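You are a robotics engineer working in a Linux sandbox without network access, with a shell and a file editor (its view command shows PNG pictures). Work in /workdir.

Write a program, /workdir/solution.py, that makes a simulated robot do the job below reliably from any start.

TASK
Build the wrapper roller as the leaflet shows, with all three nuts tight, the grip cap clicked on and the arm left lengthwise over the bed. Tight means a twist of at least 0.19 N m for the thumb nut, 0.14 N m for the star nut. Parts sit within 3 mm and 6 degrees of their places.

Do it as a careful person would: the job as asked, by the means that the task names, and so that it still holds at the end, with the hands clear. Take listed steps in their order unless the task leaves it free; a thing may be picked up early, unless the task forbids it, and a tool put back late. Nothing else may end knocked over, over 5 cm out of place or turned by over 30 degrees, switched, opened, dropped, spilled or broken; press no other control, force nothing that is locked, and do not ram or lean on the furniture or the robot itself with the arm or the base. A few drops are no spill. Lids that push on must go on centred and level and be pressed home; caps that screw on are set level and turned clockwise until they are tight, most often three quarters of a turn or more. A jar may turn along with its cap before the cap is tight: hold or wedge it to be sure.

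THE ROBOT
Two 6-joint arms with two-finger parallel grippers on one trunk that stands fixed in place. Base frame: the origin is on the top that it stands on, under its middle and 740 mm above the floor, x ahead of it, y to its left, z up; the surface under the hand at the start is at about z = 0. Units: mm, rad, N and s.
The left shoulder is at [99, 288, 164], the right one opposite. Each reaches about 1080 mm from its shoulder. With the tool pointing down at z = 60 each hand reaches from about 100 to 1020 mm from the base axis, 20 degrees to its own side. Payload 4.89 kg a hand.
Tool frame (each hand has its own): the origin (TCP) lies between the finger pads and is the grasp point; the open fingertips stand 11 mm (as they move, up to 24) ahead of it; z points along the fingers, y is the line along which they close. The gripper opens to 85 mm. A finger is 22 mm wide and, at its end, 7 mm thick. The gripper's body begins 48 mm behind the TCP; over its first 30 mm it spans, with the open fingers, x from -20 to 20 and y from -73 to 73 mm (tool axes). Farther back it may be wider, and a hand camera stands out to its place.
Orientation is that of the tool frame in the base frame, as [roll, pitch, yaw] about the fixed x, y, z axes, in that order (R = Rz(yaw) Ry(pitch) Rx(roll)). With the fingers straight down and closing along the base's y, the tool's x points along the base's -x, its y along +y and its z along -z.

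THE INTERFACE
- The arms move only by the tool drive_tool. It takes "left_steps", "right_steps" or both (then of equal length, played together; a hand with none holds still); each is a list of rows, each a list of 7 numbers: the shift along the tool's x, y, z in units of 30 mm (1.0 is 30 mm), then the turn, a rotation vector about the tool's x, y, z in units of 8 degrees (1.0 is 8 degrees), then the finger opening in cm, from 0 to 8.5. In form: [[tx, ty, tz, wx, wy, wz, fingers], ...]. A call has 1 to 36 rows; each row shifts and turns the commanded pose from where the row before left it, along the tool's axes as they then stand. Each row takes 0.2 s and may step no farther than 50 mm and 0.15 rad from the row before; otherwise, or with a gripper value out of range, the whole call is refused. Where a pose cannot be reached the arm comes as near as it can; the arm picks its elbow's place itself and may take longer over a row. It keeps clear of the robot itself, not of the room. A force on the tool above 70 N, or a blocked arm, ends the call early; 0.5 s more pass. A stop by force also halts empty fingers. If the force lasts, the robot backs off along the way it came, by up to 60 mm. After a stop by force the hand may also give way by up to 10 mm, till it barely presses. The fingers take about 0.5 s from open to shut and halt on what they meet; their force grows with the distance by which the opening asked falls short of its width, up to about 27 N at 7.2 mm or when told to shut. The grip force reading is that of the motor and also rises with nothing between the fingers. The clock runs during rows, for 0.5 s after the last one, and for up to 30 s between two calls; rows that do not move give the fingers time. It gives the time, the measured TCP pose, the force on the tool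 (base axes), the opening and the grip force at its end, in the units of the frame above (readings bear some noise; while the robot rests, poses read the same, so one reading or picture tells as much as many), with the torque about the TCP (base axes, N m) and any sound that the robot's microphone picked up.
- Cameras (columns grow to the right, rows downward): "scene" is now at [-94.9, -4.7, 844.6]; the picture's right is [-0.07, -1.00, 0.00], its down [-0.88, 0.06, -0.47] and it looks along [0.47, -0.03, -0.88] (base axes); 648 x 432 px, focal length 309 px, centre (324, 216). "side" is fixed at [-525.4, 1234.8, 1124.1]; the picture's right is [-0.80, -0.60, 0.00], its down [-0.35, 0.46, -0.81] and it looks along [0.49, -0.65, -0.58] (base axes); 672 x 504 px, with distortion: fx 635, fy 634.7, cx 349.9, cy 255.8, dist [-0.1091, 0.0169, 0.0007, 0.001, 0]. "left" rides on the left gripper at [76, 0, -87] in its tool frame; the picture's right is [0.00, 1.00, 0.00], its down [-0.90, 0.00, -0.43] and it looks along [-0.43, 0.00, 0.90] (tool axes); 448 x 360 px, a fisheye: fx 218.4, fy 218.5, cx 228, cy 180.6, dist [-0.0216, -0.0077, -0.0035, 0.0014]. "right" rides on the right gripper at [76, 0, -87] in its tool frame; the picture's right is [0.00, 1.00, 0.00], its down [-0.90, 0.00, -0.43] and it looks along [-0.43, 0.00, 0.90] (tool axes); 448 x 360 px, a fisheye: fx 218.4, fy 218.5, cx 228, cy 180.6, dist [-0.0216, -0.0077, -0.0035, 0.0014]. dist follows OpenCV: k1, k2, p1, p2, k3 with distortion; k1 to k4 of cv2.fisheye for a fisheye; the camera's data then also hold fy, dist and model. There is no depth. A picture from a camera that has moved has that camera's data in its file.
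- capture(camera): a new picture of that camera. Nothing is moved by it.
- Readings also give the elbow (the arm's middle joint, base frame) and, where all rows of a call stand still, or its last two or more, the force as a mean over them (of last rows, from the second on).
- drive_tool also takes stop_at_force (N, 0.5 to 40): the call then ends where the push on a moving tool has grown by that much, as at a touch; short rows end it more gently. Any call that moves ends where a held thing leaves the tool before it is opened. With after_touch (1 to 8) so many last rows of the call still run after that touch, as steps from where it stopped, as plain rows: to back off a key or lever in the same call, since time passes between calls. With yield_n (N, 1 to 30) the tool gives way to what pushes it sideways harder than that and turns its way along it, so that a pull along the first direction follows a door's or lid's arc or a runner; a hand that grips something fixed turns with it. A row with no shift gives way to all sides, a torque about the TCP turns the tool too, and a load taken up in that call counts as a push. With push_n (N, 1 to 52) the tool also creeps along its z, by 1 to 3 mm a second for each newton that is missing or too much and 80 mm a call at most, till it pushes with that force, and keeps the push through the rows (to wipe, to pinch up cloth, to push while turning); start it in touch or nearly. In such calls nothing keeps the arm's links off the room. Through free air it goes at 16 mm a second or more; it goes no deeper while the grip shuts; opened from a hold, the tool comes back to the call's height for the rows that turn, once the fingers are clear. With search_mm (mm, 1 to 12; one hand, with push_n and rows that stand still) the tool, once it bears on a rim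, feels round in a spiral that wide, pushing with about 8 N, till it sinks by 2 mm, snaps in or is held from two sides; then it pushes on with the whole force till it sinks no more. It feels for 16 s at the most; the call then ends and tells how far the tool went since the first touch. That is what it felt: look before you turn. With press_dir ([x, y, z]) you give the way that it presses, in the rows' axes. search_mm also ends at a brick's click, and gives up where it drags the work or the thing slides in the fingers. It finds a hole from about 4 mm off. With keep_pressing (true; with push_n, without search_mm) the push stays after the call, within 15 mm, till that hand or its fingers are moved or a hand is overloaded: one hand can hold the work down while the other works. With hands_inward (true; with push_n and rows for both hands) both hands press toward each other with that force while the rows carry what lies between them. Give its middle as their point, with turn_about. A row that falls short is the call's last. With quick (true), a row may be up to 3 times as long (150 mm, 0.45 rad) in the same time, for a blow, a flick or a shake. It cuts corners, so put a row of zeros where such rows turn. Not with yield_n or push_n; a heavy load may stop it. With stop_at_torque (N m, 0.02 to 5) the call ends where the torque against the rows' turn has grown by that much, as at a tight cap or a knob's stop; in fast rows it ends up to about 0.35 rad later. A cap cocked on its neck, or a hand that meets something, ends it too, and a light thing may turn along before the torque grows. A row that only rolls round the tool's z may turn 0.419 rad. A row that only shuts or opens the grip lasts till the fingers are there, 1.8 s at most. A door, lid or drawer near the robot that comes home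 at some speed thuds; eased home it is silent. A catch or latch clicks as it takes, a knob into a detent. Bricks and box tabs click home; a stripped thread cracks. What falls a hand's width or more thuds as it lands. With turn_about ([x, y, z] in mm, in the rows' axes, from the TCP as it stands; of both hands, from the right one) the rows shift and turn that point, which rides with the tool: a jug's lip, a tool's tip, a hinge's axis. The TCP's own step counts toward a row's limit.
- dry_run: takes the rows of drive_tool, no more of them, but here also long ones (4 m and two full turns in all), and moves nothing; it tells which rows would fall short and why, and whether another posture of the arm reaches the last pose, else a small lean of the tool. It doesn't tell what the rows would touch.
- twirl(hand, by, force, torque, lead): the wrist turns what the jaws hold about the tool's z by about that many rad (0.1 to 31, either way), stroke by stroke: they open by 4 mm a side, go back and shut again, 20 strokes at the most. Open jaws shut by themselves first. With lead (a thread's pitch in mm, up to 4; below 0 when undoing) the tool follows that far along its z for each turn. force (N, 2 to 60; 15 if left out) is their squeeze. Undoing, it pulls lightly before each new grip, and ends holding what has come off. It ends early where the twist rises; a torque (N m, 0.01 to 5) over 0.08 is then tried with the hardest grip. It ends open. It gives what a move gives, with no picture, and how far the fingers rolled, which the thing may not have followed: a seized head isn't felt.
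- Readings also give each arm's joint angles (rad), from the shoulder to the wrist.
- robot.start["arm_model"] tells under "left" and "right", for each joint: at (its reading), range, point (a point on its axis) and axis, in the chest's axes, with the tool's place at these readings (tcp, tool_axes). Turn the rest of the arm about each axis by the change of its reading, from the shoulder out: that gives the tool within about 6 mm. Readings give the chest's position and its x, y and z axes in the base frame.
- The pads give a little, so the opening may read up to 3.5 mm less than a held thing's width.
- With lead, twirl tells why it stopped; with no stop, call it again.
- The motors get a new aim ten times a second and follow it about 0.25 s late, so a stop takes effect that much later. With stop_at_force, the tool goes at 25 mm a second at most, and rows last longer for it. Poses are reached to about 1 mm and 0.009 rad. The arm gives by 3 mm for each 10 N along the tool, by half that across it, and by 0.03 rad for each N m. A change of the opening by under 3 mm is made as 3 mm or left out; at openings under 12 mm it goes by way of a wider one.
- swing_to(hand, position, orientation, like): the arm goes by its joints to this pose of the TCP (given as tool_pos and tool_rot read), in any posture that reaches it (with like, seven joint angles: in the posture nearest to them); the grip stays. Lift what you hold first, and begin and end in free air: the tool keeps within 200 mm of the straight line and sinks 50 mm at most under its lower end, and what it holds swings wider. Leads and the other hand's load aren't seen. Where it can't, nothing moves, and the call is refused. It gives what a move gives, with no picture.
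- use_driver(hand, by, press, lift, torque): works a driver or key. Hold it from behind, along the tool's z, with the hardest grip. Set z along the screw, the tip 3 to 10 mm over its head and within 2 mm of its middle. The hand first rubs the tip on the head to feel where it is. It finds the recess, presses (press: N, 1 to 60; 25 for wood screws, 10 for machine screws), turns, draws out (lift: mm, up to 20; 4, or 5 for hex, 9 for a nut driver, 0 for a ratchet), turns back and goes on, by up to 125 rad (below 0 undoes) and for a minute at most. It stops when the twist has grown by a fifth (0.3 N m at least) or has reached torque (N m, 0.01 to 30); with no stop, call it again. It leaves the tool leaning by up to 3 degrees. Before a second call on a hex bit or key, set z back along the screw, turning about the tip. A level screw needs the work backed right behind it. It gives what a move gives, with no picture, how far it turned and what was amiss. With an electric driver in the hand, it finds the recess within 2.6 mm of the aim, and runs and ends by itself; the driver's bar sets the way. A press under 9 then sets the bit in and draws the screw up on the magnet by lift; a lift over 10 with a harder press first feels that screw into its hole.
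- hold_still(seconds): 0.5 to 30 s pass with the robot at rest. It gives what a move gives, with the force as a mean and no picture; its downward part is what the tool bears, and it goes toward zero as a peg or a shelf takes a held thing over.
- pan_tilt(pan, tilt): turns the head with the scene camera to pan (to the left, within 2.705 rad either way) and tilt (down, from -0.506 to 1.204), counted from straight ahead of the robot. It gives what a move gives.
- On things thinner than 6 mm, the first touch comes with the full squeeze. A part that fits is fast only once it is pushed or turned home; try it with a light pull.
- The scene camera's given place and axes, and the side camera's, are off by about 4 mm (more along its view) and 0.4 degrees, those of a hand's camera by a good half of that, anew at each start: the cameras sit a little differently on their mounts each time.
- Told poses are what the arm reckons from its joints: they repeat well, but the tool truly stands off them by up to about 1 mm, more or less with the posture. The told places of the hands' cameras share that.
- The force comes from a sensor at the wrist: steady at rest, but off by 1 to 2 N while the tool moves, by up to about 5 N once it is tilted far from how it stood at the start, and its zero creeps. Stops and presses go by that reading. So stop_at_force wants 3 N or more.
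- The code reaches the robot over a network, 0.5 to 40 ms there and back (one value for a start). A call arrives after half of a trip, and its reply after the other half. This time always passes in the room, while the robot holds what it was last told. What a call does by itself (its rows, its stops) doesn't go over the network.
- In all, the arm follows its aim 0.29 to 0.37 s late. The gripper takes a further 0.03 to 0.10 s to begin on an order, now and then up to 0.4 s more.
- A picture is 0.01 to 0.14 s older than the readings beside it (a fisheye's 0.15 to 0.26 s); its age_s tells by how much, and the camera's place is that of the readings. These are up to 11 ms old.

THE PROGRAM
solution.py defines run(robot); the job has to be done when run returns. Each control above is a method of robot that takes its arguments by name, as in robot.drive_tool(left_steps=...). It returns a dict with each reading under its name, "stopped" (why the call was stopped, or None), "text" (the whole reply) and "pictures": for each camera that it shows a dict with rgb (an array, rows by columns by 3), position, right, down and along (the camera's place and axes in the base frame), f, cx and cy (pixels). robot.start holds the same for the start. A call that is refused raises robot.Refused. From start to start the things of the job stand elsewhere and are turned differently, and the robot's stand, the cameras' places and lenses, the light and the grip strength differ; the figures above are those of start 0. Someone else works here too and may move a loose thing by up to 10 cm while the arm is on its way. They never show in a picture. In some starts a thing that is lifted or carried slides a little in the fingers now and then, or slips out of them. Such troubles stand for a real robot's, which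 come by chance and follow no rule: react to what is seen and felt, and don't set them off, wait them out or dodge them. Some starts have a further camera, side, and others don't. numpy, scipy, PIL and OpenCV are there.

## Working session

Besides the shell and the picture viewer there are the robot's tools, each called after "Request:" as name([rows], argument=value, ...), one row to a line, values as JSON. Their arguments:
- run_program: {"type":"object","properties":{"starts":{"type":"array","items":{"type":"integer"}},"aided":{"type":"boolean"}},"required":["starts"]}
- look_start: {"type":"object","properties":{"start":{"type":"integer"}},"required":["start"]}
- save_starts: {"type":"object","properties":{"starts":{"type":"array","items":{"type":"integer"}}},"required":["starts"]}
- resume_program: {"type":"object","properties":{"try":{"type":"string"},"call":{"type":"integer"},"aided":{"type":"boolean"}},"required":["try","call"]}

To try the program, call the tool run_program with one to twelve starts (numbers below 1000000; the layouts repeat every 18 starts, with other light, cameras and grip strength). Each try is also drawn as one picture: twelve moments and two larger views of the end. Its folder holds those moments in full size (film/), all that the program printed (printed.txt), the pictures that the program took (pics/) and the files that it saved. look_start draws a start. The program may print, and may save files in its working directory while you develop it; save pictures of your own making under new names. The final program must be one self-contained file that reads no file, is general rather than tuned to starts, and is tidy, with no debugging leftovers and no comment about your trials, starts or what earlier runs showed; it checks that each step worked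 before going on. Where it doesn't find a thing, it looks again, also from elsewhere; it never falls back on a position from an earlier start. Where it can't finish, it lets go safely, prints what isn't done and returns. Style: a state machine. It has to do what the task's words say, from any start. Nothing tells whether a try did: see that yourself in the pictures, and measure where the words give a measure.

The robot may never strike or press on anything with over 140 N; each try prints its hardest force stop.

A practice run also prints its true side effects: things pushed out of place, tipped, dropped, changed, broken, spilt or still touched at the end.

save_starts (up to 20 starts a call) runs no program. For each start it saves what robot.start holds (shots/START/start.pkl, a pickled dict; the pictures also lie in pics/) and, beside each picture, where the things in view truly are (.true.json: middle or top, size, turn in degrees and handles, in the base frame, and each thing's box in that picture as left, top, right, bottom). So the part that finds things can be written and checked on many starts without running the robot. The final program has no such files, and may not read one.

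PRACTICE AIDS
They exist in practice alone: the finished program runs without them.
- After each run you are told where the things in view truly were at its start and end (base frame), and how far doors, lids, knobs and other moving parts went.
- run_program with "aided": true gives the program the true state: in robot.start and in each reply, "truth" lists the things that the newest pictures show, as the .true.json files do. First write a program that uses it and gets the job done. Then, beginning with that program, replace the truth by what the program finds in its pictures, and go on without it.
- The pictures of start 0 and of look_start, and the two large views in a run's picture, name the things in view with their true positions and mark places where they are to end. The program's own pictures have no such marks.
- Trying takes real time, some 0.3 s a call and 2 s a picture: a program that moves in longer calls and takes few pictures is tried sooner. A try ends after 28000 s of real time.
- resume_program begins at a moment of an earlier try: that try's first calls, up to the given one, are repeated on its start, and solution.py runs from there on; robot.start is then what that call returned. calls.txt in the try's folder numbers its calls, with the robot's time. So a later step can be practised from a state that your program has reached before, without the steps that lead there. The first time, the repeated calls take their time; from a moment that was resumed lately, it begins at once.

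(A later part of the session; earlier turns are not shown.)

```bash
cd /workdir && cat src/d_motion.py
```

```text
# ---------------------------------------------------------------------------------------------
# The arms
# ---------------------------------------------------------------------------------------------

DOWN = np.diag([-1.0, 1.0, -1.0, 1.0])      # fingers down, closing along y, camera toward -x
UPPER_ARM, FOREARM, WRIST_LINK, WRIST_OFFSET, TOOL_LENGTH = 425.0, 392.0, 100.0, 134.0, 242.0
WRIST_RANGE, PAD = 172 * DEG, 11.0
MOST_ROWS, ROW_SHIFT, ROW_TURN = 36, 42.0, 0.135


def rod(start, end, radius, margin=0.0):
    """Balls (x, y, z, radius) that fill a rod."""
    count = int(np.linalg.norm(np.subtract(end, start)) / radius) + 2
    return np.c_[np.linspace(start, end, count), np.full(count, radius + margin)]


def moved_balls(pose, balls):
    return np.c_[apply(pose, balls[:, :3]), balls[:, 3]]


@functools.lru_cache(maxsize=None)
def gripper_balls(opening):
    """The gripper with its camera in the tool frame, with the gap that each piece should keep."""
    tip, gap, swing = fingertip(opening), opening / 2, 0.8 * (1 - opening / FULL_OPENING) - 0.13
    knuckle = np.array([0, 30.6 + 31.8 * math.cos(swing), 31.8 * math.sin(swing) - 83.5])
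    rods = [rod((0, -22, -69), (0, 22, -69), 21, 2), rod((0, 0, -108), (0, 0, -150), 39, 5),
            rod((45, 0, -102), (78, 0, -96), 27, 5)]
    for x, y in itertools.product((-1, 1), repeat=2):
        mirror, elbow = np.array([x, y, 1]), np.array([7, gap + 25, tip - 51])
        pieces = [rod((7, gap + 3.8, tip - 4), (7, gap + 3.8, tip - 36), 3.8),
                  [(PAD, gap, tip, 0), (PAD, gap + 7.5, tip, 0)],
                  rod((6, gap + 7, tip - 32), elbow, 6.5, 1.5), rod(elbow, knuckle + [7, 0, 0], 6.5, 2),
                  rod((14, 13, -77), (14, gap + 8, tip - 44.5), 6, 1.5)]
        rods.append(np.vstack(pieces) * np.r_[mirror, 1])
    return np.vstack(rods)


def line(start, goal):
    """The straight way between two poses, as a function from 0..1 to poses."""
    way, about = goal[:3, 3] - start[:3, 3], rotation_of(inverse(start) @ goal)
    return lambda t: shift(*t * way) @ start @ turn(*t * about)


def backed(pose, height):
    """The tool drawn back along its own axis until it has risen by `height`."""
    return pose @ shift(z=height / pose[2, 2])


def rows_needed(leg):
    poses = [leg(t) for t in np.linspace(0, 1, 9)]
    steps = [inverse(a) @ b for a, b in zip(poses, poses[1:])]
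    return 8 * max(max(np.linalg.norm(step[:3, 3]) / ROW_SHIFT, np.linalg.norm(rotation_of(step)) / ROW_TURN)
                   for step in steps)


def eased(leg, speed=1.0):
    """Poses along a leg, one for each row, that start and end gently."""
    needed = rows_needed(leg)
    for count in itertools.count(1):
        ramp = np.minimum(np.arange(count), np.arange(count)[::-1])
        sizes = np.minimum(speed, 0.18 + 0.3 * ramp)
        if sizes.sum() >= needed:
            return [leg(t) for t in np.cumsum(sizes) / sizes.sum()]


def rows_between(poses, opening):
    steps = [inverse(a) @ b for a, b in zip(poses, poses[1:])]
    return [np.r_[step[:3, 3] / 30, rotation_of(step) / (8 * DEG), opening / 10].tolist() for step in steps]


class Hand:
    """One arm with its gripper and camera."""

    def __init__(self, robot, side):
        self.robot, self.side = robot, side
        self.outward = 1 if side == "left" else -1
        self.shoulder = np.add(robot.start["chest position"], robot.start["arm_model"][side]["point"][0])
        self.mount = np.eye(4)                 # how the camera sits off its told place
        self.opening = FULL_OPENING            # as asked; `width` is as read
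        self.read(robot.start)

    def read(self, reply):
        self.pose = shift(*reply[f"{self.side}_tool_pos"])
        self.pose[:3, :3] = Rotation.from_euler("xyz", reply[f"{self.side}_tool_rot"]).as_matrix()
        self.width = reply[f"{self.side}_gripper_width"]
        self.force = np.array(reply[f"{self.side}_ft_force"])
        self.torque = np.array(reply[f"{self.side}_torque"])
        return reply

    # Where the arm can be

    def posture(self, pose):
        """The arm's heading, the wrist's reach along it, and the wrist's three turns."""
        x, y, _ = apply(pose, (0, 0, -TOOL_LENGTH)) - self.shoulder
        reach = math.sqrt(max(x * x + y * y - WRIST_OFFSET ** 2, 0.0))
        heading = wrap(math.atan2(y, x) + self.outward * math.atan2(WRIST_OFFSET, reach))
        wrist = turn(z=-heading) @ pose @ DOWN
        return (heading, reach, math.atan2(wrist[0, 2], wrist[2, 2]), -math.asin(np.clip(wrist[1, 2], -1, 1)),
                math.atan2(wrist[1, 0], wrist[1, 1]))

    def links(self, pose):
        """Balls around the links next to the shoulder and next to the wrist; None if out of reach."""
        heading, reach, pitch, _, roll = self.posture(pose)
        wrist = np.array([reach, -self.outward * WRIST_OFFSET, pose[2, 3] - TOOL_LENGTH * pose[2, 2] - self.shoulder[2]])
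        joint = wrist - WRIST_LINK * np.array([math.cos(pitch), 0, -math.sin(pitch)])
        span = math.hypot(joint[0], joint[2])
        if reach < 95 or not 123 < span < UPPER_ARM + FOREARM - 25 or abs(roll) > WRIST_RANGE or abs(heading) > 2.9:
            return None
        rise = math.atan2(joint[2], joint[0]) + math.acos(
            (UPPER_ARM ** 2 + span ** 2 - FOREARM ** 2) / (2 * UPPER_ARM * span))
        elbow, aside = UPPER_ARM * np.array([math.cos(rise), 0, math.sin(rise)]), wrist * [0, 1, 0]
        frame = place(*self.shoulder, heading)
        inner = [rod((0, 0, -150), (0, 0, 0), 62), rod((0, 0, 0), aside, 58), rod(aside, aside + elbow, 45)]
        outer = [rod(elbow, joint - aside, 45, 15), rod(joint - aside, joint, 48, 15), rod(joint, wrist, 48, 15),
                 rod(wrist, apply(inverse(frame) @ pose, (0, 0, -170)), 45, 10)]
        return moved_balls(frame, np.vstack(inner)), moved_balls(frame, np.vstack(outer))

    def gaps(self, poses, opening, room, load=None):
        """For each pose the gaps between the pieces of the arm, or of its load, and everything else."""
        tool = gripper_balls(round(opening))
        if load is not None:
            tool = np.vstack([tool, np.c_[load, np.zeros(len(load))]])
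        balls, own = [], []
        for pose in poses:
            links = self.links(pose)
            if links is None:
                balls.append(np.zeros((1, 4)))
                own.append(np.array([-1e3]))
                continue
            inner, outer = links
            ends = moved_balls(pose, tool)
            balls.append(np.vstack([ends, outer]))
            to_inner = (cdist(ends[:, :3], inner[:, :3]) - inner[:, 3]).min(1) - ends[:, 3]
            own.append(np.r_[to_inner, np.full(len(outer), np.inf)])
        joined = np.vstack(balls)
        gaps = np.minimum(room.distance(joined[:, :3]) - joined[:, 3], np.concatenate(own))
        return np.split(gaps, np.cumsum([len(some) for some in balls])[:-1])

    def arc(self, start, goal, bend):
        """The way round the shoulder between two poses, drawn in by `bend`; a load stays level."""
        a, b = np.array(self.posture(start)), np.array(self.posture(goal))
        spin = b[0] + b[4] - a[0] - a[4]
        rest = rotation_of(inverse(turn(z=spin) @ start) @ goal)
        chord = (a[1] + b[1]) / 2 * (1 - math.cos((b[0] - a[0]) / 2))

        def at(t):
            heading, reach = (a + t * (b - a))[:2]
            reach = max(reach - 4 * t * (1 - t) * (0 if bend is None else chord + bend), min(a[1], b[1], 220))
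            pose = turn(z=t * spin) @ start @ turn(*t * rest)
            wrist = apply(place(*self.shoulder, heading), (reach, -self.outward * WRIST_OFFSET, 0))
            pose[:2, 3] = wrist[:2] + TOOL_LENGTH * pose[:2, 2]
            pose[2, 3] += t * (goal[2, 3] - start[2, 3])
            return pose
        return at

    def route(self, start, goal, opening, room, load=None):
        """The lowest clear way between two poses: up from the one, over, and down to the other."""
        tool = gripper_balls(round(opening))[:, :3] if load is None else load

        def least_gaps(poses):
            return np.array([gaps.min() for gaps in self.gaps(poses, opening, room, load)])

        for height in (60,) * bool(apart(start, goal) < 30) + (90, 140, 200, 290):
            ends, wanted = [], 12.0
            for pose in (start, goal):
                rise = max(0.0, height - apply(pose, tool)[:, 2].min())
                choices = [raised(pose, rise), backed(pose, rise)]
                gaps = np.minimum(least_gaps(choices), 14.0)
                ends.append(choices[gaps.argmax()])
                wanted = min(wanted, gaps.max() - 2)
            for bend in (0, None, 90) * bool(wanted > -12):
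                leg = self.arc(*ends, bend)
                if least_gaps([leg(t) for t in np.linspace(0, 1, int(2 * rows_needed(leg)) + 3)]).min() > wanted:
                    return [line(start, ends[0]), leg, line(ends[1], goal)]
        return None

    def can_follow(self, legs):
        """Asks the robot whether the arm can go along these legs from where it stands."""
        counts = np.array([rows_needed(leg) for leg in legs]) + 0.01
        counts = np.ceil(counts * min(0.5, (MOST_ROWS - len(legs)) / counts.sum())).astype(int)
        poses = [leg(t) for leg, count in zip(legs, counts) for t in np.linspace(0, 1, count + 1)[1:]]
        try:
            reply = self.robot.dry_run(**{f"{self.side}_steps": rows_between([self.pose] + poses, self.opening)})
        except self.robot.Refused:
            return False
        return "every row is in reach" in reply["text"]

    # Moves

    def drive(self, poses, settle=2, **options):
        """Takes the tool through poses, a row for each. Returns the last reply."""
        poses = [self.pose] + poses
        rows = rows_between(poses + poses[-1:] * settle, self.opening)
        for first in range(0, len(rows), MOST_ROWS):
            reply = self.read(self.robot.drive_tool(**{f"{self.side}_steps": rows[first:first + MOST_ROWS]}, **options))
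            if reply["stopped"]:
                break
        return reply

    def follow(self, legs, speed=1.0):
        poses = [pose for leg in legs if rows_needed(leg) > 0.02 for pose in eased(leg, speed)]
        if poses:
            reply = self.drive(poses)
            if reply["stopped"] or np.linalg.norm(poses[-1][:3, 3] - self.pose[:3, 3]) > 8:
                raise Setback(f"the {self.side} arm did not get there ({reply['stopped']})")

    def move(self, goal, speed=1.0):
        self.follow([line(self.pose, goal)], speed)

    def travel(self, goal, room, load=None, speed=1.0):
        legs = self.route(self.pose, goal, max(self.opening, self.width), room, load)
        if legs is None:
            raise Setback(f"the {self.side} arm has no clear way")
        self.follow(legs, speed)

    def feel(self, goal, force, step):
        """Goes straight toward a pose in short steps. Returns whether it stopped at a touch."""
        count = max(1, round(np.linalg.norm(goal[:3, 3] - self.pose[:3, 3]) / step))
        leg = line(self.pose, goal)
        return bool(self.drive([leg(t) for t in np.linspace(0, 1, count + 1)[1:]], stop_at_force=force)["stopped"])

    def set_fingers(self, opening):
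        self.opening = min(opening, FULL_OPENING)
        self.drive([], settle=3)

    def look(self, hidden=Shape()):
        return View(self.robot.capture(camera=self.side)["pictures"][self.side], self.width, self.mount, hidden)
```

```bash
cd /workdir && cat src/e_plan.py
```

```text
# ---------------------------------------------------------------------------------------------
# The leaflet's steps, and how each part is held
# ---------------------------------------------------------------------------------------------

@dataclass(eq=False)
class Step:
    name: str
    kind: Kind
    on_arm: bool                   # whether `seat` is in the swing arm's frame or in the bed's
    seat: np.ndarray
    entry: float                   # the height over its seat at which the part meets what guides it
    torque: float = 0.0            # N m, for a nut
    releases: tuple = ((0, 0),)    # tilts about the part's x, each with the gap it leaves over the seat


def leaflet_steps():
    def on_bed(name, kind, z, **more):
        return Step(name, KINDS[kind], False, shift(z=z), PIVOT_TOP - z, **more)

    def on_arm(name, kind, x, y, z, top, **more):
        return Step(name, KINDS[kind], True, shift(x, y, z), top - z, **more)

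    forks = list(zip(("inner", "outer"), FORKS))
    return [on_bed("lower pivot collar", "collar", BED_TOP),
            on_bed("swing arm", "swing arm", BED_TOP + 8),
            on_bed("upper pivot collar", "collar", BED_TOP + 8 + HUB_TOP),
            on_bed("star nut", "star nut", BED_TOP + 16 + HUB_TOP, torque=0.21),
            *[on_arm(f"{end} bearing block", "bearing block", x, 0, POCKET_FLOOR, FORK_TOP) for end, x in forks],
            on_arm("wiper", "wiper", MIDDLE, BAR_Y, BAR_TOP, WIPER_PIN_TOP),
            on_arm("drum", "drum", MIDDLE, 0, POCKET_FLOOR + 9.1, FORK_TOP + 4.5,
                   releases=((52, 8.5), (35, 18), (20, 24.5), (0, 35))),
            *[on_arm(f"{end} cover", "cover", x, 0, FORK_TOP, STUD_TOP) for end, x in forks],
            *[on_arm(f"{end} thumb nut", "thumb nut", x, PIN_Y, FORK_TOP + 10, STUD_TOP, torque=0.28)
              for end, x in forks],
            on_arm("handle collar", "collar", POST, 0, BOSS_TOP, POST_TOP),
            on_arm("grip", "grip", POST, 0, BOSS_TOP + 8, POST_TOP),
            on_arm("grip cap", "cap", POST, 0, POST_SHOULDER, POST_TOP)]


@dataclass
class Hold:
    """The pads close along the part's y, turned by `across`, and may lean about that line."""
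    width: float
    floor: float                   # how far down the part the pads reach
    leans: tuple = (0, 15, -15, 25, -25, 35, -35)
    spot: tuple = (0, 0)
    across: float = 0.0
    spare: float = 16.0            # how much wider the fingers stand on their way down

    def corner(self, lean):
        """Where the pads' lowest corner lies: toward the side of the lean, and above the part's origin."""
        return PAD * max(0.0, 1 - abs(lean) / (40 * DEG)), self.floor

    def tool(self, lean):
        """The tool's pose in the part's frame."""
        side, (aside, height) = math.copysign(1, lean), self.corner(lean)
        return (place(*self.spot, height, self.across) @ shift(side * aside) @ turn(y=lean) @ DOWN
                @ shift(side * PAD, 0, -fingertip(self.width)))


class PocketHold(Hold):
    """For a bearing block: a corner of the pads dips between the posts of the fork."""

    def corner(self, lean):
        return 11.7 * math.cos(2 * lean), self.floor - 11.7 * abs(math.sin(2 * lean))


HOLDS = {"collar": Hold(32, 1.8),
         "swing arm": Hold(13.6, 2.5, (0,), (167, BAR_Y), spare=11),
         "star nut": Hold(31.5, 5),
         "bearing block": PocketHold(14, 27.8, (32, 40, -32), across=90 * DEG),
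         "wiper": Hold(14, 8),
         "drum": Hold(38.6, -6, (0,)),
         "cover": Hold(64, 1.8),
         "thumb nut": Hold(26.5, 5),
         "grip": Hold(32, 48),
         "cap": Hold(24, 3.5)}
STROKE = 120 * DEG
LOOK_BACK, HOVER = 60.0, 32.0      # how far the hand stays back to look at a part, and at its seat


def alike_yaws(kind):
    return np.arange(0, 360, 360 / (kind.fold or 24)) * DEG


# ---------------------------------------------------------------------------------------------
# What is known of the bench
# ---------------------------------------------------------------------------------------------

TABLE = Shape(Box((-2e3, 2e3), (-2e3, 2e3), (-100, 0)))
MAST = Shape(Cylinder(50, (0, 90)), Box((-100, 60), (-45, 45), (80, 120)), Cylinder(25, (0, 900)))


class Bench:
    def __init__(self):
        self.bed = self.arm = self.leaflet = None      # poses; `arm` once it is on the pivot
        self.loose = []                                # parts on the table
        self.fitted = []                               # steps that are done

    def base(self, step):
        return self.arm if step.on_arm else self.bed

    def seat(self, step):
        return self.arm if step.kind.name == "swing arm" and step in self.fitted else self.base(step) @ step.seat

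    def fitted_parts(self, skip=None):
        return sum((step.kind.shape.at(self.seat(step)) for step in self.fitted if step.kind.name != skip), Shape())

    def fixtures(self):
        if self.bed is None:
            return MAST
        return MAST + LEAFLET.at(self.leaflet) + (PLATE + PIVOT).at(self.bed) + self.fitted_parts()

    def room(self, without=None):
        """All that the arms have to keep clear of."""
        return sum((part.shape() for part in self.loose if part is not without), TABLE + self.fixtures())

    def locate(self, view, step, span=10.0):
        """Corrects the pose of what a step's part goes on. Returns how well the picture fits it."""
        shape = KINDS["swing arm"].shape if step.on_arm else PLATE + PIVOT
        view.hidden += self.fitted_parts(skip="swing arm" if step.on_arm else None)
        seat = self.seat(step)
        region = (seat[:3, 3], 100.0)
        pose, _ = rough_fit([view], shape, self.base(step), span, np.arange(-2, 3) * DEG, region, seat[:3, 3])
        frame = pose @ step.seat
        fit = fine_fit([view], shape, pose, [3, 3, 0.002, 0, 0, 0.02], frame, region)
        if fit.quality > 0.35:
            self.arm, self.bed = (fit.pose, self.bed) if step.on_arm else (self.arm, fit.pose)
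        return fit.quality


# ---------------------------------------------------------------------------------------------
# Choosing a hand and a grasp
# ---------------------------------------------------------------------------------------------

@dataclass
class Plan:
    hand: Hand
    part: Part
    grasp: np.ndarray              # the tool in the part's frame
    goal: np.ndarray               # where the part is let go, relative to its seat


def ranked(hand, options, opening, room):
    """Those options at whose tool poses the arm is clear of the room, the roomiest first.
    An option is a thing to give back and a list of poses."""
    count = len(options[0][1])
    gaps = hand.gaps([pose for _, poses in options for pose in poses], opening, room)
    costs = []
    for number, (choice, poses) in enumerate(options):
        mine = np.concatenate(gaps[number * count:(number + 1) * count])
        if mine.min() > 0:
            roll = max(abs(hand.posture(pose)[4]) for pose in poses)
            costs.append((np.exp(-mine / 15).mean() + 0.01 * roll ** 2, number))
    return [options[number][0] for _, number in sorted(costs)]


def pick_options(hand, part, grasp, room):
    """The turns of a part about its own axis at which a hand can take it with this grasp."""
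    hold = HOLDS[part.kind.name]
    poses = [part.pose @ turn(z=yaw) for yaw in alike_yaws(part.kind)]
    options = [(pose, [backed(pose @ grasp, back) for back in (2.5, LOOK_BACK / 2, LOOK_BACK)]) for pose in poses]
    return ranked(hand, options, min(FULL_OPENING, hold.width + hold.spare), room)


def place_options(hand, step, seat, release, grasp, room):
    """The goals at which a hand with this grasp can bring a step's part to its seat."""
    tilt, gap = release
    options = []
    for yaw in alike_yaws(step.kind):
        goal = shift(z=gap) @ turn(x=tilt * DEG) @ turn(z=yaw)
        tool = seat @ goal @ grasp
        poses = [raised(tool, 0.5), raised(tool, max(0.5, (step.entry - gap) / 2)), hover_pose(tool, step.entry - gap)]
        if step.torque:
            poses += [raised(tool, 0.5) @ turn(z=share * STROKE) for share in np.arange(1, 7) / 6]
        options.append((goal, poses))
    return ranked(hand, options, HOLDS[step.kind.name].width + 4, room)


def hover_pose(tool, entry):
    return backed(raised(tool, max(entry, 0.0)), HOVER)


def load_points(kind, grasp):
    return apply(inverse(grasp), kind.hull[::len(kind.hull) // 150 + 1])
```

```bash
cd /workdir && cat src/f_job.py; cat mk.py dev/hooks.py lib.py fits.py
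```

```text
# ---------------------------------------------------------------------------------------------
# The state machine
# ---------------------------------------------------------------------------------------------

class State(enum.Enum):
    SURVEY = enum.auto()           # find the bed, the leaflet and the swing arm
    CALIBRATE = enum.auto()        # learn how the hand cameras sit
    FIND = enum.auto()             # choose the next step's part, looking for it if need be
    PLAN = enum.auto()             # choose a hand and a grasp
    PICK = enum.auto()
    CARRY = enum.auto()
    INSERT = enum.auto()
    FASTEN = enum.auto()
    VERIFY = enum.auto()
    INSPECT = enum.auto()          # look over the whole roller
    RECOVER = enum.auto()
    STOP = enum.auto()


class Assembly:
    def __init__(self, robot):
        self.robot = robot
        self.hands = [Hand(robot, side) for side in SIDES]
        self.bench = Bench()
        self.todo = leaflet_steps()
        self.views = []            # of the latest survey, each with the hand that took it
        self.busy = None           # the hand that isn't parked
        self.part = self.plan_now = None
        self.held = None           # the part in the tool's frame, while it is in the fingers

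    @property
    def step(self):
        return self.todo[0]

    def run(self, state=State.SURVEY):
        while state is not State.STOP:
            try:
                state = getattr(self, state.name.lower())()
            except (Setback, self.robot.Refused) as why:
                print(f"{state.name}: {why}")
                state = State.RECOVER

    # Shared moves

    def park(self, hand):
        pose = place(*hand.shoulder[:2], yaw=hand.outward * 45 * DEG) @ shift(340, -hand.outward * WRIST_OFFSET, 350)
        hand.opening = FULL_OPENING
        hand.travel(pose @ DOWN, self.bench.room())

    def use(self, hand):
        """Only one hand works at a time; the other waits out of its way."""
        if self.busy not in (None, hand):
            self.park(self.busy)
        self.busy = hand
        return hand

    def look_around(self, offset=0.0):
        self.views = []
        for hand in self.hands:
            self.use(hand).opening = FULL_OPENING
            ys = (540, 310, 80) if hand.side == "left" else (-580, -350, -120)
            for x, y in [(450, y) for y in ys] + [(220, y) for y in ys[:0:-1]] + [(260, ys[0])]:
                tool = turn(y=15 * DEG) @ DOWN
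                hand.travel(shift(x + offset, y, 400) @ shift(*-apply(tool, MOUNT[:3, 3])) @ tool, self.bench.room())
                self.views.append((hand, hand.look()))
        return [view for _, view in self.views]

    def sort_out(self, kinds):
        """Notes where the latest survey shows the loose parts of these kinds."""
        views, taken = [view for _, view in self.views], self.bench.fixtures()
        found = [part for kind in kinds for part in find_parts(
            views, kind, kind.rests, lambda part: taken.distance(part.middle()[None])[0] > 15)]
        others = [part for part in self.bench.loose if part.kind not in kinds]
        found = [part for part in distinct(found) if not any(part.near(other) for other in others)]
        for kind in kinds:
            needed = sum(step.kind is kind for step in self.todo)
            others += [part for part in found if part.kind is kind and part.score > 0.45][:needed]
        self.bench.loose = others

    # States

    def survey(self):
        for hand in self.hands:
            hand.move(raised(hand.pose, max(0.0, 330 - hand.pose[2, 3])))
        self.park(self.hands[1])
        views = self.look_around()
        bed = find_bed(views)
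        leaflet = None if bed is None else find_leaflet(views, bed)
        if leaflet is None:
            raise Setback("the bed and the leaflet were not found")
        self.bench.bed, self.bench.leaflet = bed, leaflet
        self.sort_out([KINDS["swing arm"]])
        if not self.bench.loose:
            raise Setback("the swing arm was not found")
        return State.CALIBRATE

    def calibrate(self):
        arm, room = self.bench.loose[0], self.bench.room()
        for hand in self.hands[::-1]:
            self.use(hand)
            target = apply(arm.pose, (FORKS[0], 0, FORK_TOP))
            heading, views = hand.posture(shift(*target) @ DOWN)[0], []
            for roll, lean, back in ((-135, 0, 80), (-90, 20, 170), (-45, 0, 80), (45, 0, 80), (90, -15, 150),
                                     (135, 0, 80)):
                for more in (0, 50, 100):
                    pose = place(*target, heading + roll * DEG) @ turn(y=lean * DEG) @ DOWN @ shift(z=-back - more)
                    legs = hand.route(hand.pose, pose, hand.opening, room)
                    if legs and hand.can_follow(legs):
                        hand.follow(legs)
                        views.append(hand.look())
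                        break
            hand.mount, arm.pose = find_mount(views, arm)
        for hand, view in self.views:
            view.correct(hand.mount)
        self.sort_out([kind for kind in KINDS.values() if kind is not arm.kind])
        return State.FIND

    def find(self):
        if not self.todo:
            return State.INSPECT
        parts = [part for part in self.bench.loose if part.kind is self.step.kind]
        if not parts:
            raise Setback(f"no {self.step.kind.name} is in sight")
        self.part = max(parts, key=lambda part: part.score)
        return State.PLAN

    def plan(self):
        part, step, hold = self.part, self.step, HOLDS[self.part.kind.name]
        seat, room = self.bench.seat(step), self.bench.room(without=part)
        opening = min(FULL_OPENING, hold.width + hold.spare)

        def cost(choice):
            hand, lean, release = choice
            far = max(np.hypot(*(point - hand.shoulder)[:2]) for point in (part.middle(), seat[:3, 3]))
            return far / 20 + abs(lean - 2) + 3 * release[1]

        leans = (0,) if step.torque else hold.leans
        for hand, lean, release in sorted(itertools.product(self.hands, leans, step.releases), key=cost):
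            grasp = hold.tool(lean * DEG)
            picks = pick_options(hand, part, grasp, room)
            goals = picks and place_options(hand, step, seat, release, grasp, room)
            for pose, goal in list(zip(picks, goals))[:1] + list(zip(picks[-1:], goals[-1:])):
                self.use(hand)
                take, leave = pose @ grasp, seat @ goal @ grasp
                look, hover = backed(take, LOOK_BACK), hover_pose(leave, step.entry - release[1])
                there = hand.route(hand.pose, look, opening, room)
                back = hand.route(look, hover, hold.width, room, load_points(part.kind, grasp))
                if there and back and hand.can_follow(
                        there + [line(look, take), line(take, look)] + back + [line(hover, leave)]):
                    part.pose, self.plan_now = pose, Plan(hand, part, grasp, goal)
                    return State.PICK
        raise Setback(f"no hand can bring the {step.name} to its place")

    def pick(self):
        hand, part, grasp = self.plan_now.hand, self.part, self.plan_now.grasp
        hold = HOLDS[part.kind.name]
        hand.opening = min(FULL_OPENING, hold.width + hold.spare)
        hand.travel(backed(part.pose @ grasp, LOOK_BACK), self.bench.room())
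        seen = refit(hand.look(), part, 14, np.arange(-3, 4) * 3 * DEG if part.kind.fold else (0.0,))
        if seen.score < 0.45:
            self.bench.loose.remove(part)
            raise Setback(f"the {part.kind.name} is no longer where it was")
        part.pose = seen.pose
        take = part.pose @ grasp
        hand.move(backed(take, 32))
        if hand.feel(take, 8, 5):
            raise Setback(f"the fingers met something on the way to the {part.kind.name}")
        hand.set_fingers(0)
        if not -4.5 < hand.width - hold.width < 3:
            raise Setback(f"the fingers closed to {hand.width:.0f} mm on the {part.kind.name}")
        fit = fine_fit([hand.look()], part.kind.shape, part.pose, [2, 2, 0.002, 0, 0, 0.05], shift(*part.middle()))
        self.held = inverse(hand.pose) @ fit.pose
        self.bench.loose.remove(part)
        lifted = raised(hand.pose, 14)
        hand.follow([line(hand.pose, lifted), line(lifted, backed(lifted, LOOK_BACK - 14))], 0.4)
        return State.CARRY

    def tool_goal(self):
        return self.bench.seat(self.step) @ self.plan_now.goal @ inverse(self.held)

    def carry(self):
        hand, entry = self.plan_now.hand, self.step.entry - self.plan_now.goal[2, 3]
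        load = load_points(self.part.kind, inverse(self.held))
        hand.travel(hover_pose(self.tool_goal(), entry), self.bench.room(), load, 0.6)
        return State.INSERT

    def check_hold(self, view):
        hand, kind = self.plan_now.hand, self.part.kind
        frame = hand.pose @ shift(z=fingertip(hand.width) - 6)
        doubt = [2, 2, 2, 0.03, 0.05, 0.03] if kind.name == "swing arm" else [2, 2, 0.002, 0, 0, 0.03]
        fit = fine_fit([view], kind.shape, hand.pose @ self.held, doubt, frame)
        if fit.quality < 0.35:
            raise Setback(f"the {kind.name} has shifted in the fingers")
        self.held = inverse(hand.pose) @ fit.pose
        view.hidden += kind.shape.at(fit.pose)

    def insert(self):
        hand, step, gap = self.plan_now.hand, self.step, self.plan_now.goal[2, 3]
        view = hand.look()
        self.check_hold(view)
        if self.bench.locate(view, step) < 0.35:
            raise Setback(f"the seat of the {step.name} is not where it was")
        goal = self.tool_goal()
        above = raised(goal, max(step.entry - gap, 0) + 4)
        hand.follow([line(hand.pose, raised(above, 6)), line(raised(above, 6), above)], 0.5)
        for _ in range(3):
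            hand.feel(raised(goal, 0 if gap else -2.5), 5, 2)
            left = hand.pose[2, 3] - goal[2, 3]
            if step.torque or step.kind.name == "cap":
                return State.FASTEN
            if left < 1.5:
                return State.VERIFY
            hand.drive([], push_n=6, search_mm=3, press_dir=(-hand.pose[2, :3]).tolist())
            goal[:2, 3] = hand.pose[:2, 3]
        raise Setback(f"the {step.name} stuck {left:.0f} mm above its seat")

    def fasten(self):
        hand, step = self.plan_now.hand, self.step
        if step.torque:
            hand.read(self.robot.twirl(hand=hand.side, by=31, torque=step.torque, lead=1.25))
        else:
            hand.feel(raised(self.tool_goal(), -15), 40, 2)
        return State.VERIFY

    def verify(self):
        hand, step = self.plan_now.hand, self.step
        pose = hand.pose @ self.held
        hand.set_fingers(HOLDS[step.kind.name].width + (4 if self.plan_now.goal[2, 3] else 8))
        self.held = None
        hand.move(backed(hand.pose, LOOK_BACK), 0.5)
        view = hand.look(self.bench.fixtures())
        if step.kind.name != "swing arm":
            pose = self.bench.seat(step) @ turn(z=yaw_of(inverse(self.bench.seat(step)) @ pose))
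        fit = fine_fit([view], step.kind.shape, pose, [1, 1, 1, 0.01, 0.01, 0.05])
        if step.kind.name == "swing arm":
            self.bench.arm = place(*fit.pose[:2, 3], step.seat[2, 3], yaw_of(fit.pose))
        self.bench.fitted.append(self.todo.pop(0))
        return State.FIND

    def inspect(self):
        self.park(self.busy)
        return State.STOP

    def recover(self):
        return State.STOP


def run(robot):
    Assembly(robot).run()
"""mk.py [final] [stop=N] [snap=RUN:CALL[:STATE]] [exp=FILE]"""
import sys,glob,pickle,zlib,base64
A=dict((a.split('=')+[1])[:2] for a in sys.argv[1:])
src='\n\n\n'.join(open(f).read().strip('\n') for f in sorted(glob.glob('src/?_*.py')))+'\n'
def snaps(run):
    out=[]
    with open(run+'/snaps.pkl','rb') as f:
        while True:
            try: out.append(pickle.load(f))
            except EOFError: return out
if 'final' not in A:
    extra=''
    if 'stop' in A: extra+=f"STOP_AT={A['stop']}\n"
    if 'snap' in A:
        run,call,*st=A['snap'].split(':'); run=glob.glob(f'runs/{run}*')[0]
        d=[d for d in snaps(run) if d['n']==int(call) and (not st or d['state']==st[0])][0]
        print(run,d['state'],d['n'],'step',d['todo'][:1])
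        extra+=f"SNAP={base64.b64encode(zlib.compress(pickle.dumps(d)))!r}\n"
    if 'exp' in A: extra+=open(A['exp']).read()+'\n'
    src+=open('dev/hooks.py').read().replace('#EXTRA\n',extra)
open('solution.py','w').write(src); compile(src,'solution.py','exec')


# ======================= development hooks =======================
import base64, pickle, sys, time, traceback, zlib
np.set_printoptions(suppress=True, precision=2, linewidth=200)
class Dv: n=0; t=0; log=open('trace.txt','w'); state=''; job=None; fits=[]; nfit=0; step=0
def T(*a): print(f'{Dv.n:3d} {Dv.t:5.0f}',*a,file=Dv.log,flush=True)
def six(p): return np.r_[p[:3,3],rotation_of(p)/DEG]
def short(s):
    if not s: return ''
    for a,b in (('the force on the tool changed by as much as was asked','TOUCH'),("; the commanded pose now lies on the row's line, as far along as the tool got",''),('the force on the tool passed its limit at','LIMIT'),(' (the readings are from after the stop)',''),('; the commanded pose is now the measured one',' [cmd=meas]'),(' (left hand)',''),(' (right hand)',''),('stopped in ','')): s=s.replace(a,b)
    return s
class Spy:
    def __init__(s,r): s.r=r; s.start=r.start; s.Refused=r.Refused
    def __getattr__(s,name):
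        def f(**k):
            Dv.n+=1
            try: rep=getattr(s.r,name)(**k)
            except s.r.Refused as e:
                T('  REFUSED',name,str(e)[:200]); raise
            Dv.t=rep.get('time_s',Dv.t)
            if name=='dry_run':
                if 'every row' not in rep['text']: T('  dry',rep['text'][:160].replace('\n',' | '))
            elif name!='capture':
                side=k.get('hand') or ('left' if 'left_steps' in k else 'right' if 'right_steps' in k else Dv.job.busy.side)
                opt={a:b for a,b in k.items() if not a.endswith('_steps') and a not in('press_dir','hand')}
                extra={a:b for a,b in rep.items() if not a.startswith(('left','right','chest','head','stopped in')) and a not in('text','pictures','time_s','stopped','truth')}
                if opt or rep['stopped'] or extra or Dv.state in('PICK','FASTEN','VERIFY','INSERT'):
                    T('  ',side[0],name[:5],len(k.get(side+'_steps',[])),opt or '',rep[side+'_tool_pos'],'F',rep[side+'_ft_force'],'M',rep[side+'_torque'],'w',rep[side+'_gripper_width'],short(rep['stopped']),extra or '')
            return rep
        return f
_ff=fine_fit
def overlay(view,shape,pose,region,size=200):
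    pts=outline(view,shape,pose,region,density=0.8)[0]
    if len(pts)<3: pts=shape.at(pose).points()
    px=view.project(pts); c=(px.min(0)+px.max(0))/2; h=min(max(np.ptp(px,axis=0).max()/2*1.25,40),220); k=size/h
    M=np.array([[k,0,size-k*c[0]],[0,k,size-k*c[1]]])
    im=cv2.warpAffine(view.picture['rgb'][:,:,::-1],M,(2*size,2*size),flags=cv2.INTER_CUBIC)
    for p in px@M[:,:2].T+M[:,2]: cv2.circle(im,(int(p[0]*8),int(p[1]*8)),4,(0,255,0),-1,cv2.LINE_AA,3)
    return im
def fine_fit(views,shape,guess,doubt,frame=None,region=None,mount=None,**k):
    out=_ff(views,shape,guess,doubt,frame,region,mount,**k)
    who=sys._getframe(1).f_code.co_name
    if who=='refit': who=sys._getframe(2).f_code.co_name
    if who not in('sightings','find_bed','<listcomp>') and views:
        fit=out[0] if mount is not None else out; fr=guess if frame is None else frame
        Dv.nfit+=1
        T('   fit',Dv.nfit,who,f'q={fit.quality:.2f} seen={fit.seen:.2f} d=',six(inverse(fr)@fit.pose@inverse(guess)@fr),'at',fit.pose[:3,3],f'{yaw_of(fit.pose)/DEG:.1f}', *(['mount',six(out[1])] if mount is not None else []))
        im=overlay(views[0],shape,fit.pose,region); cv2.putText(im,f'{Dv.nfit} {who} {fit.quality:.2f}',(4,16),0,0.55,(0,255,255),1)
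        cv2.imwrite(f'fit{Dv.nfit:03d}.jpg',im,[cv2.IMWRITE_JPEG_QUALITY,88])
    return out
def snap(job,state):
    b=job.bench; steps=job.all_steps
    P=lambda p:(p.kind.name,p.pose,p.score)
    d=dict(state=state,n=Dv.n,bed=b.bed,arm=b.arm,leaflet=b.leaflet,loose=[P(p) for p in b.loose],fitted=[steps.index(s) for s in b.fitted],todo=[steps.index(s) for s in job.todo],
        hands=[(h.mount,h.opening) for h in job.hands],busy=None if job.busy is None else job.hands.index(job.busy),held=job.held,
        part=None if job.part is None else (b.loose.index(job.part) if job.part in b.loose else P(job.part)),
        plan=None if job.plan_now is None else {k:(job.hands.index(v) if k=='hand' else v) for k,v in vars(job.plan_now).items() if k!='part'},
        more={k:v for k,v in vars(b).items() if k not in('bed','arm','leaflet','loose','fitted')})
    with open('snaps.pkl','ab') as f: pickle.dump(d,f)
def restore(job,d):
    b=job.bench; steps=job.all_steps; P=lambda t:Part(KINDS[t[0]],t[1],t[2])
    b.bed,b.arm,b.leaflet=d['bed'],d['arm'],d['leaflet']; b.loose=[P(t) for t in d['loose']]
    vars(b).update(d.get('more',{}))
    b.fitted=[steps[i] for i in d['fitted']]; job.todo=[steps[i] for i in d['todo']]
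    for h,(m,o) in zip(job.hands,d['hands']): h.mount,h.opening=m,o
    job.busy=None if d['busy'] is None else job.hands[d['busy']]; job.held=d['held']
    job.part=None if d['part'] is None else b.loose[d['part']] if isinstance(d['part'],int) else P(d['part'])
    if d['plan']: job.plan_now=Plan(**{**d['plan'],'hand':job.hands[d['plan']['hand']],'part':job.part})
    Dv.n=d['n']; return State[d['state']]
def spied(name):
    inner=getattr(Assembly,name.lower())
    def f(job):
        Dv.state=name; snap(job,name); t0=time.process_time()
        if name=='FIND' and job.todo:
            if STOP_AT is not None and job.all_steps.index(job.step)>=STOP_AT: return State.STOP
            T('=====',job.all_steps.index(job.step),job.step.name)
        elif name!='PLAN': T(name)
        try: nxt=inner(job)
        except Exception as e: T('  !!',type(e).__name__,e); raise
        if name=='PLAN' and nxt is State.PICK:
            p=job.plan_now; h=p.hand
            T('PLAN',h.side,'part',job.part.pose[:3,3],'grasp',six(p.grasp@DOWN),'pick',np.array(h.posture(job.part.pose@p.grasp))*[57.3,1,57.3,57.3,57.3],'goal',six(p.goal),f'cpu {time.process_time()-t0:.1f}')
        if name=='CALIBRATE': T('loose',[(p.kind.name[:5],*p.middle()[:2].round().astype(int).tolist(),round(p.score,2)) for p in job.bench.loose])
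        return nxt
    setattr(Assembly,name.lower(),f)
SNAP=None; STOP_AT=None
def experiment(job,state): job.run(state)
#EXTRA
def run(robot):
    for s in State:
        if s is not State.STOP: spied(s.name)
    job=Dv.job=Assembly(Spy(robot)); job.all_steps=list(job.todo)
    state=restore(job,pickle.loads(zlib.decompress(base64.b64decode(SNAP)))) if SNAP else State.SURVEY
    try: experiment(job,state)
    except Exception: traceback.print_exc(file=sys.stdout)
    print('calls',Dv.n,'time',Dv.t,'todo',len(job.todo))
import glob,pickle,json,time,sys
exec('\n'.join(open(f).read() for f in sorted(glob.glob('/workdir/src/?_*.py'))))
np.set_printoptions(suppress=True, precision=2, linewidth=200)
NAME={'swing arm':'swing arm','collar':'brass collar','star nut':'star nut','bearing block':'bearing block','wiper':'dough wiper','drum':'steel drum','cover':'bearing cover','thumb nut':'thumb nut','grip':'wooden grip','cap':'grip cap'}
def truth(st):
    T={}
    for f in glob.glob(f'/workdir/shots/{st%18}/pics/*.true.json'):
        for t in json.load(open(f))['things']: T[(t['name'],tuple(t['centre']))]=t
    return list(T.values())
def six(p): return np.r_[p[:3,3],rotation_of(p)/DEG]
def snaps(run):
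    out=[]
    with open(glob.glob(f'/workdir/runs/{run}*')[0]+'/snaps.pkl','rb') as f:
        while True:
            try: out.append(pickle.load(f))
            except EOFError: return out
import sys,glob,cv2,numpy as np
run=glob.glob(f'runs/{sys.argv[1]}*')[0]; ims=[cv2.imread(f'{run}/fit{int(n):03d}.jpg') for n in sys.argv[2:]]
n=min(4,len(ims)) if len(ims)!=6 else 3
while len(ims)%n: ims.append(ims[0]*0)
im=np.vstack([np.hstack(ims[i:i+n]) for i in range(0,len(ims),n)])
cv2.imwrite('v/a.png',cv2.resize(im,None,fx=.8,fy=.8,interpolation=cv2.INTER_AREA) if n==4 else im)
```

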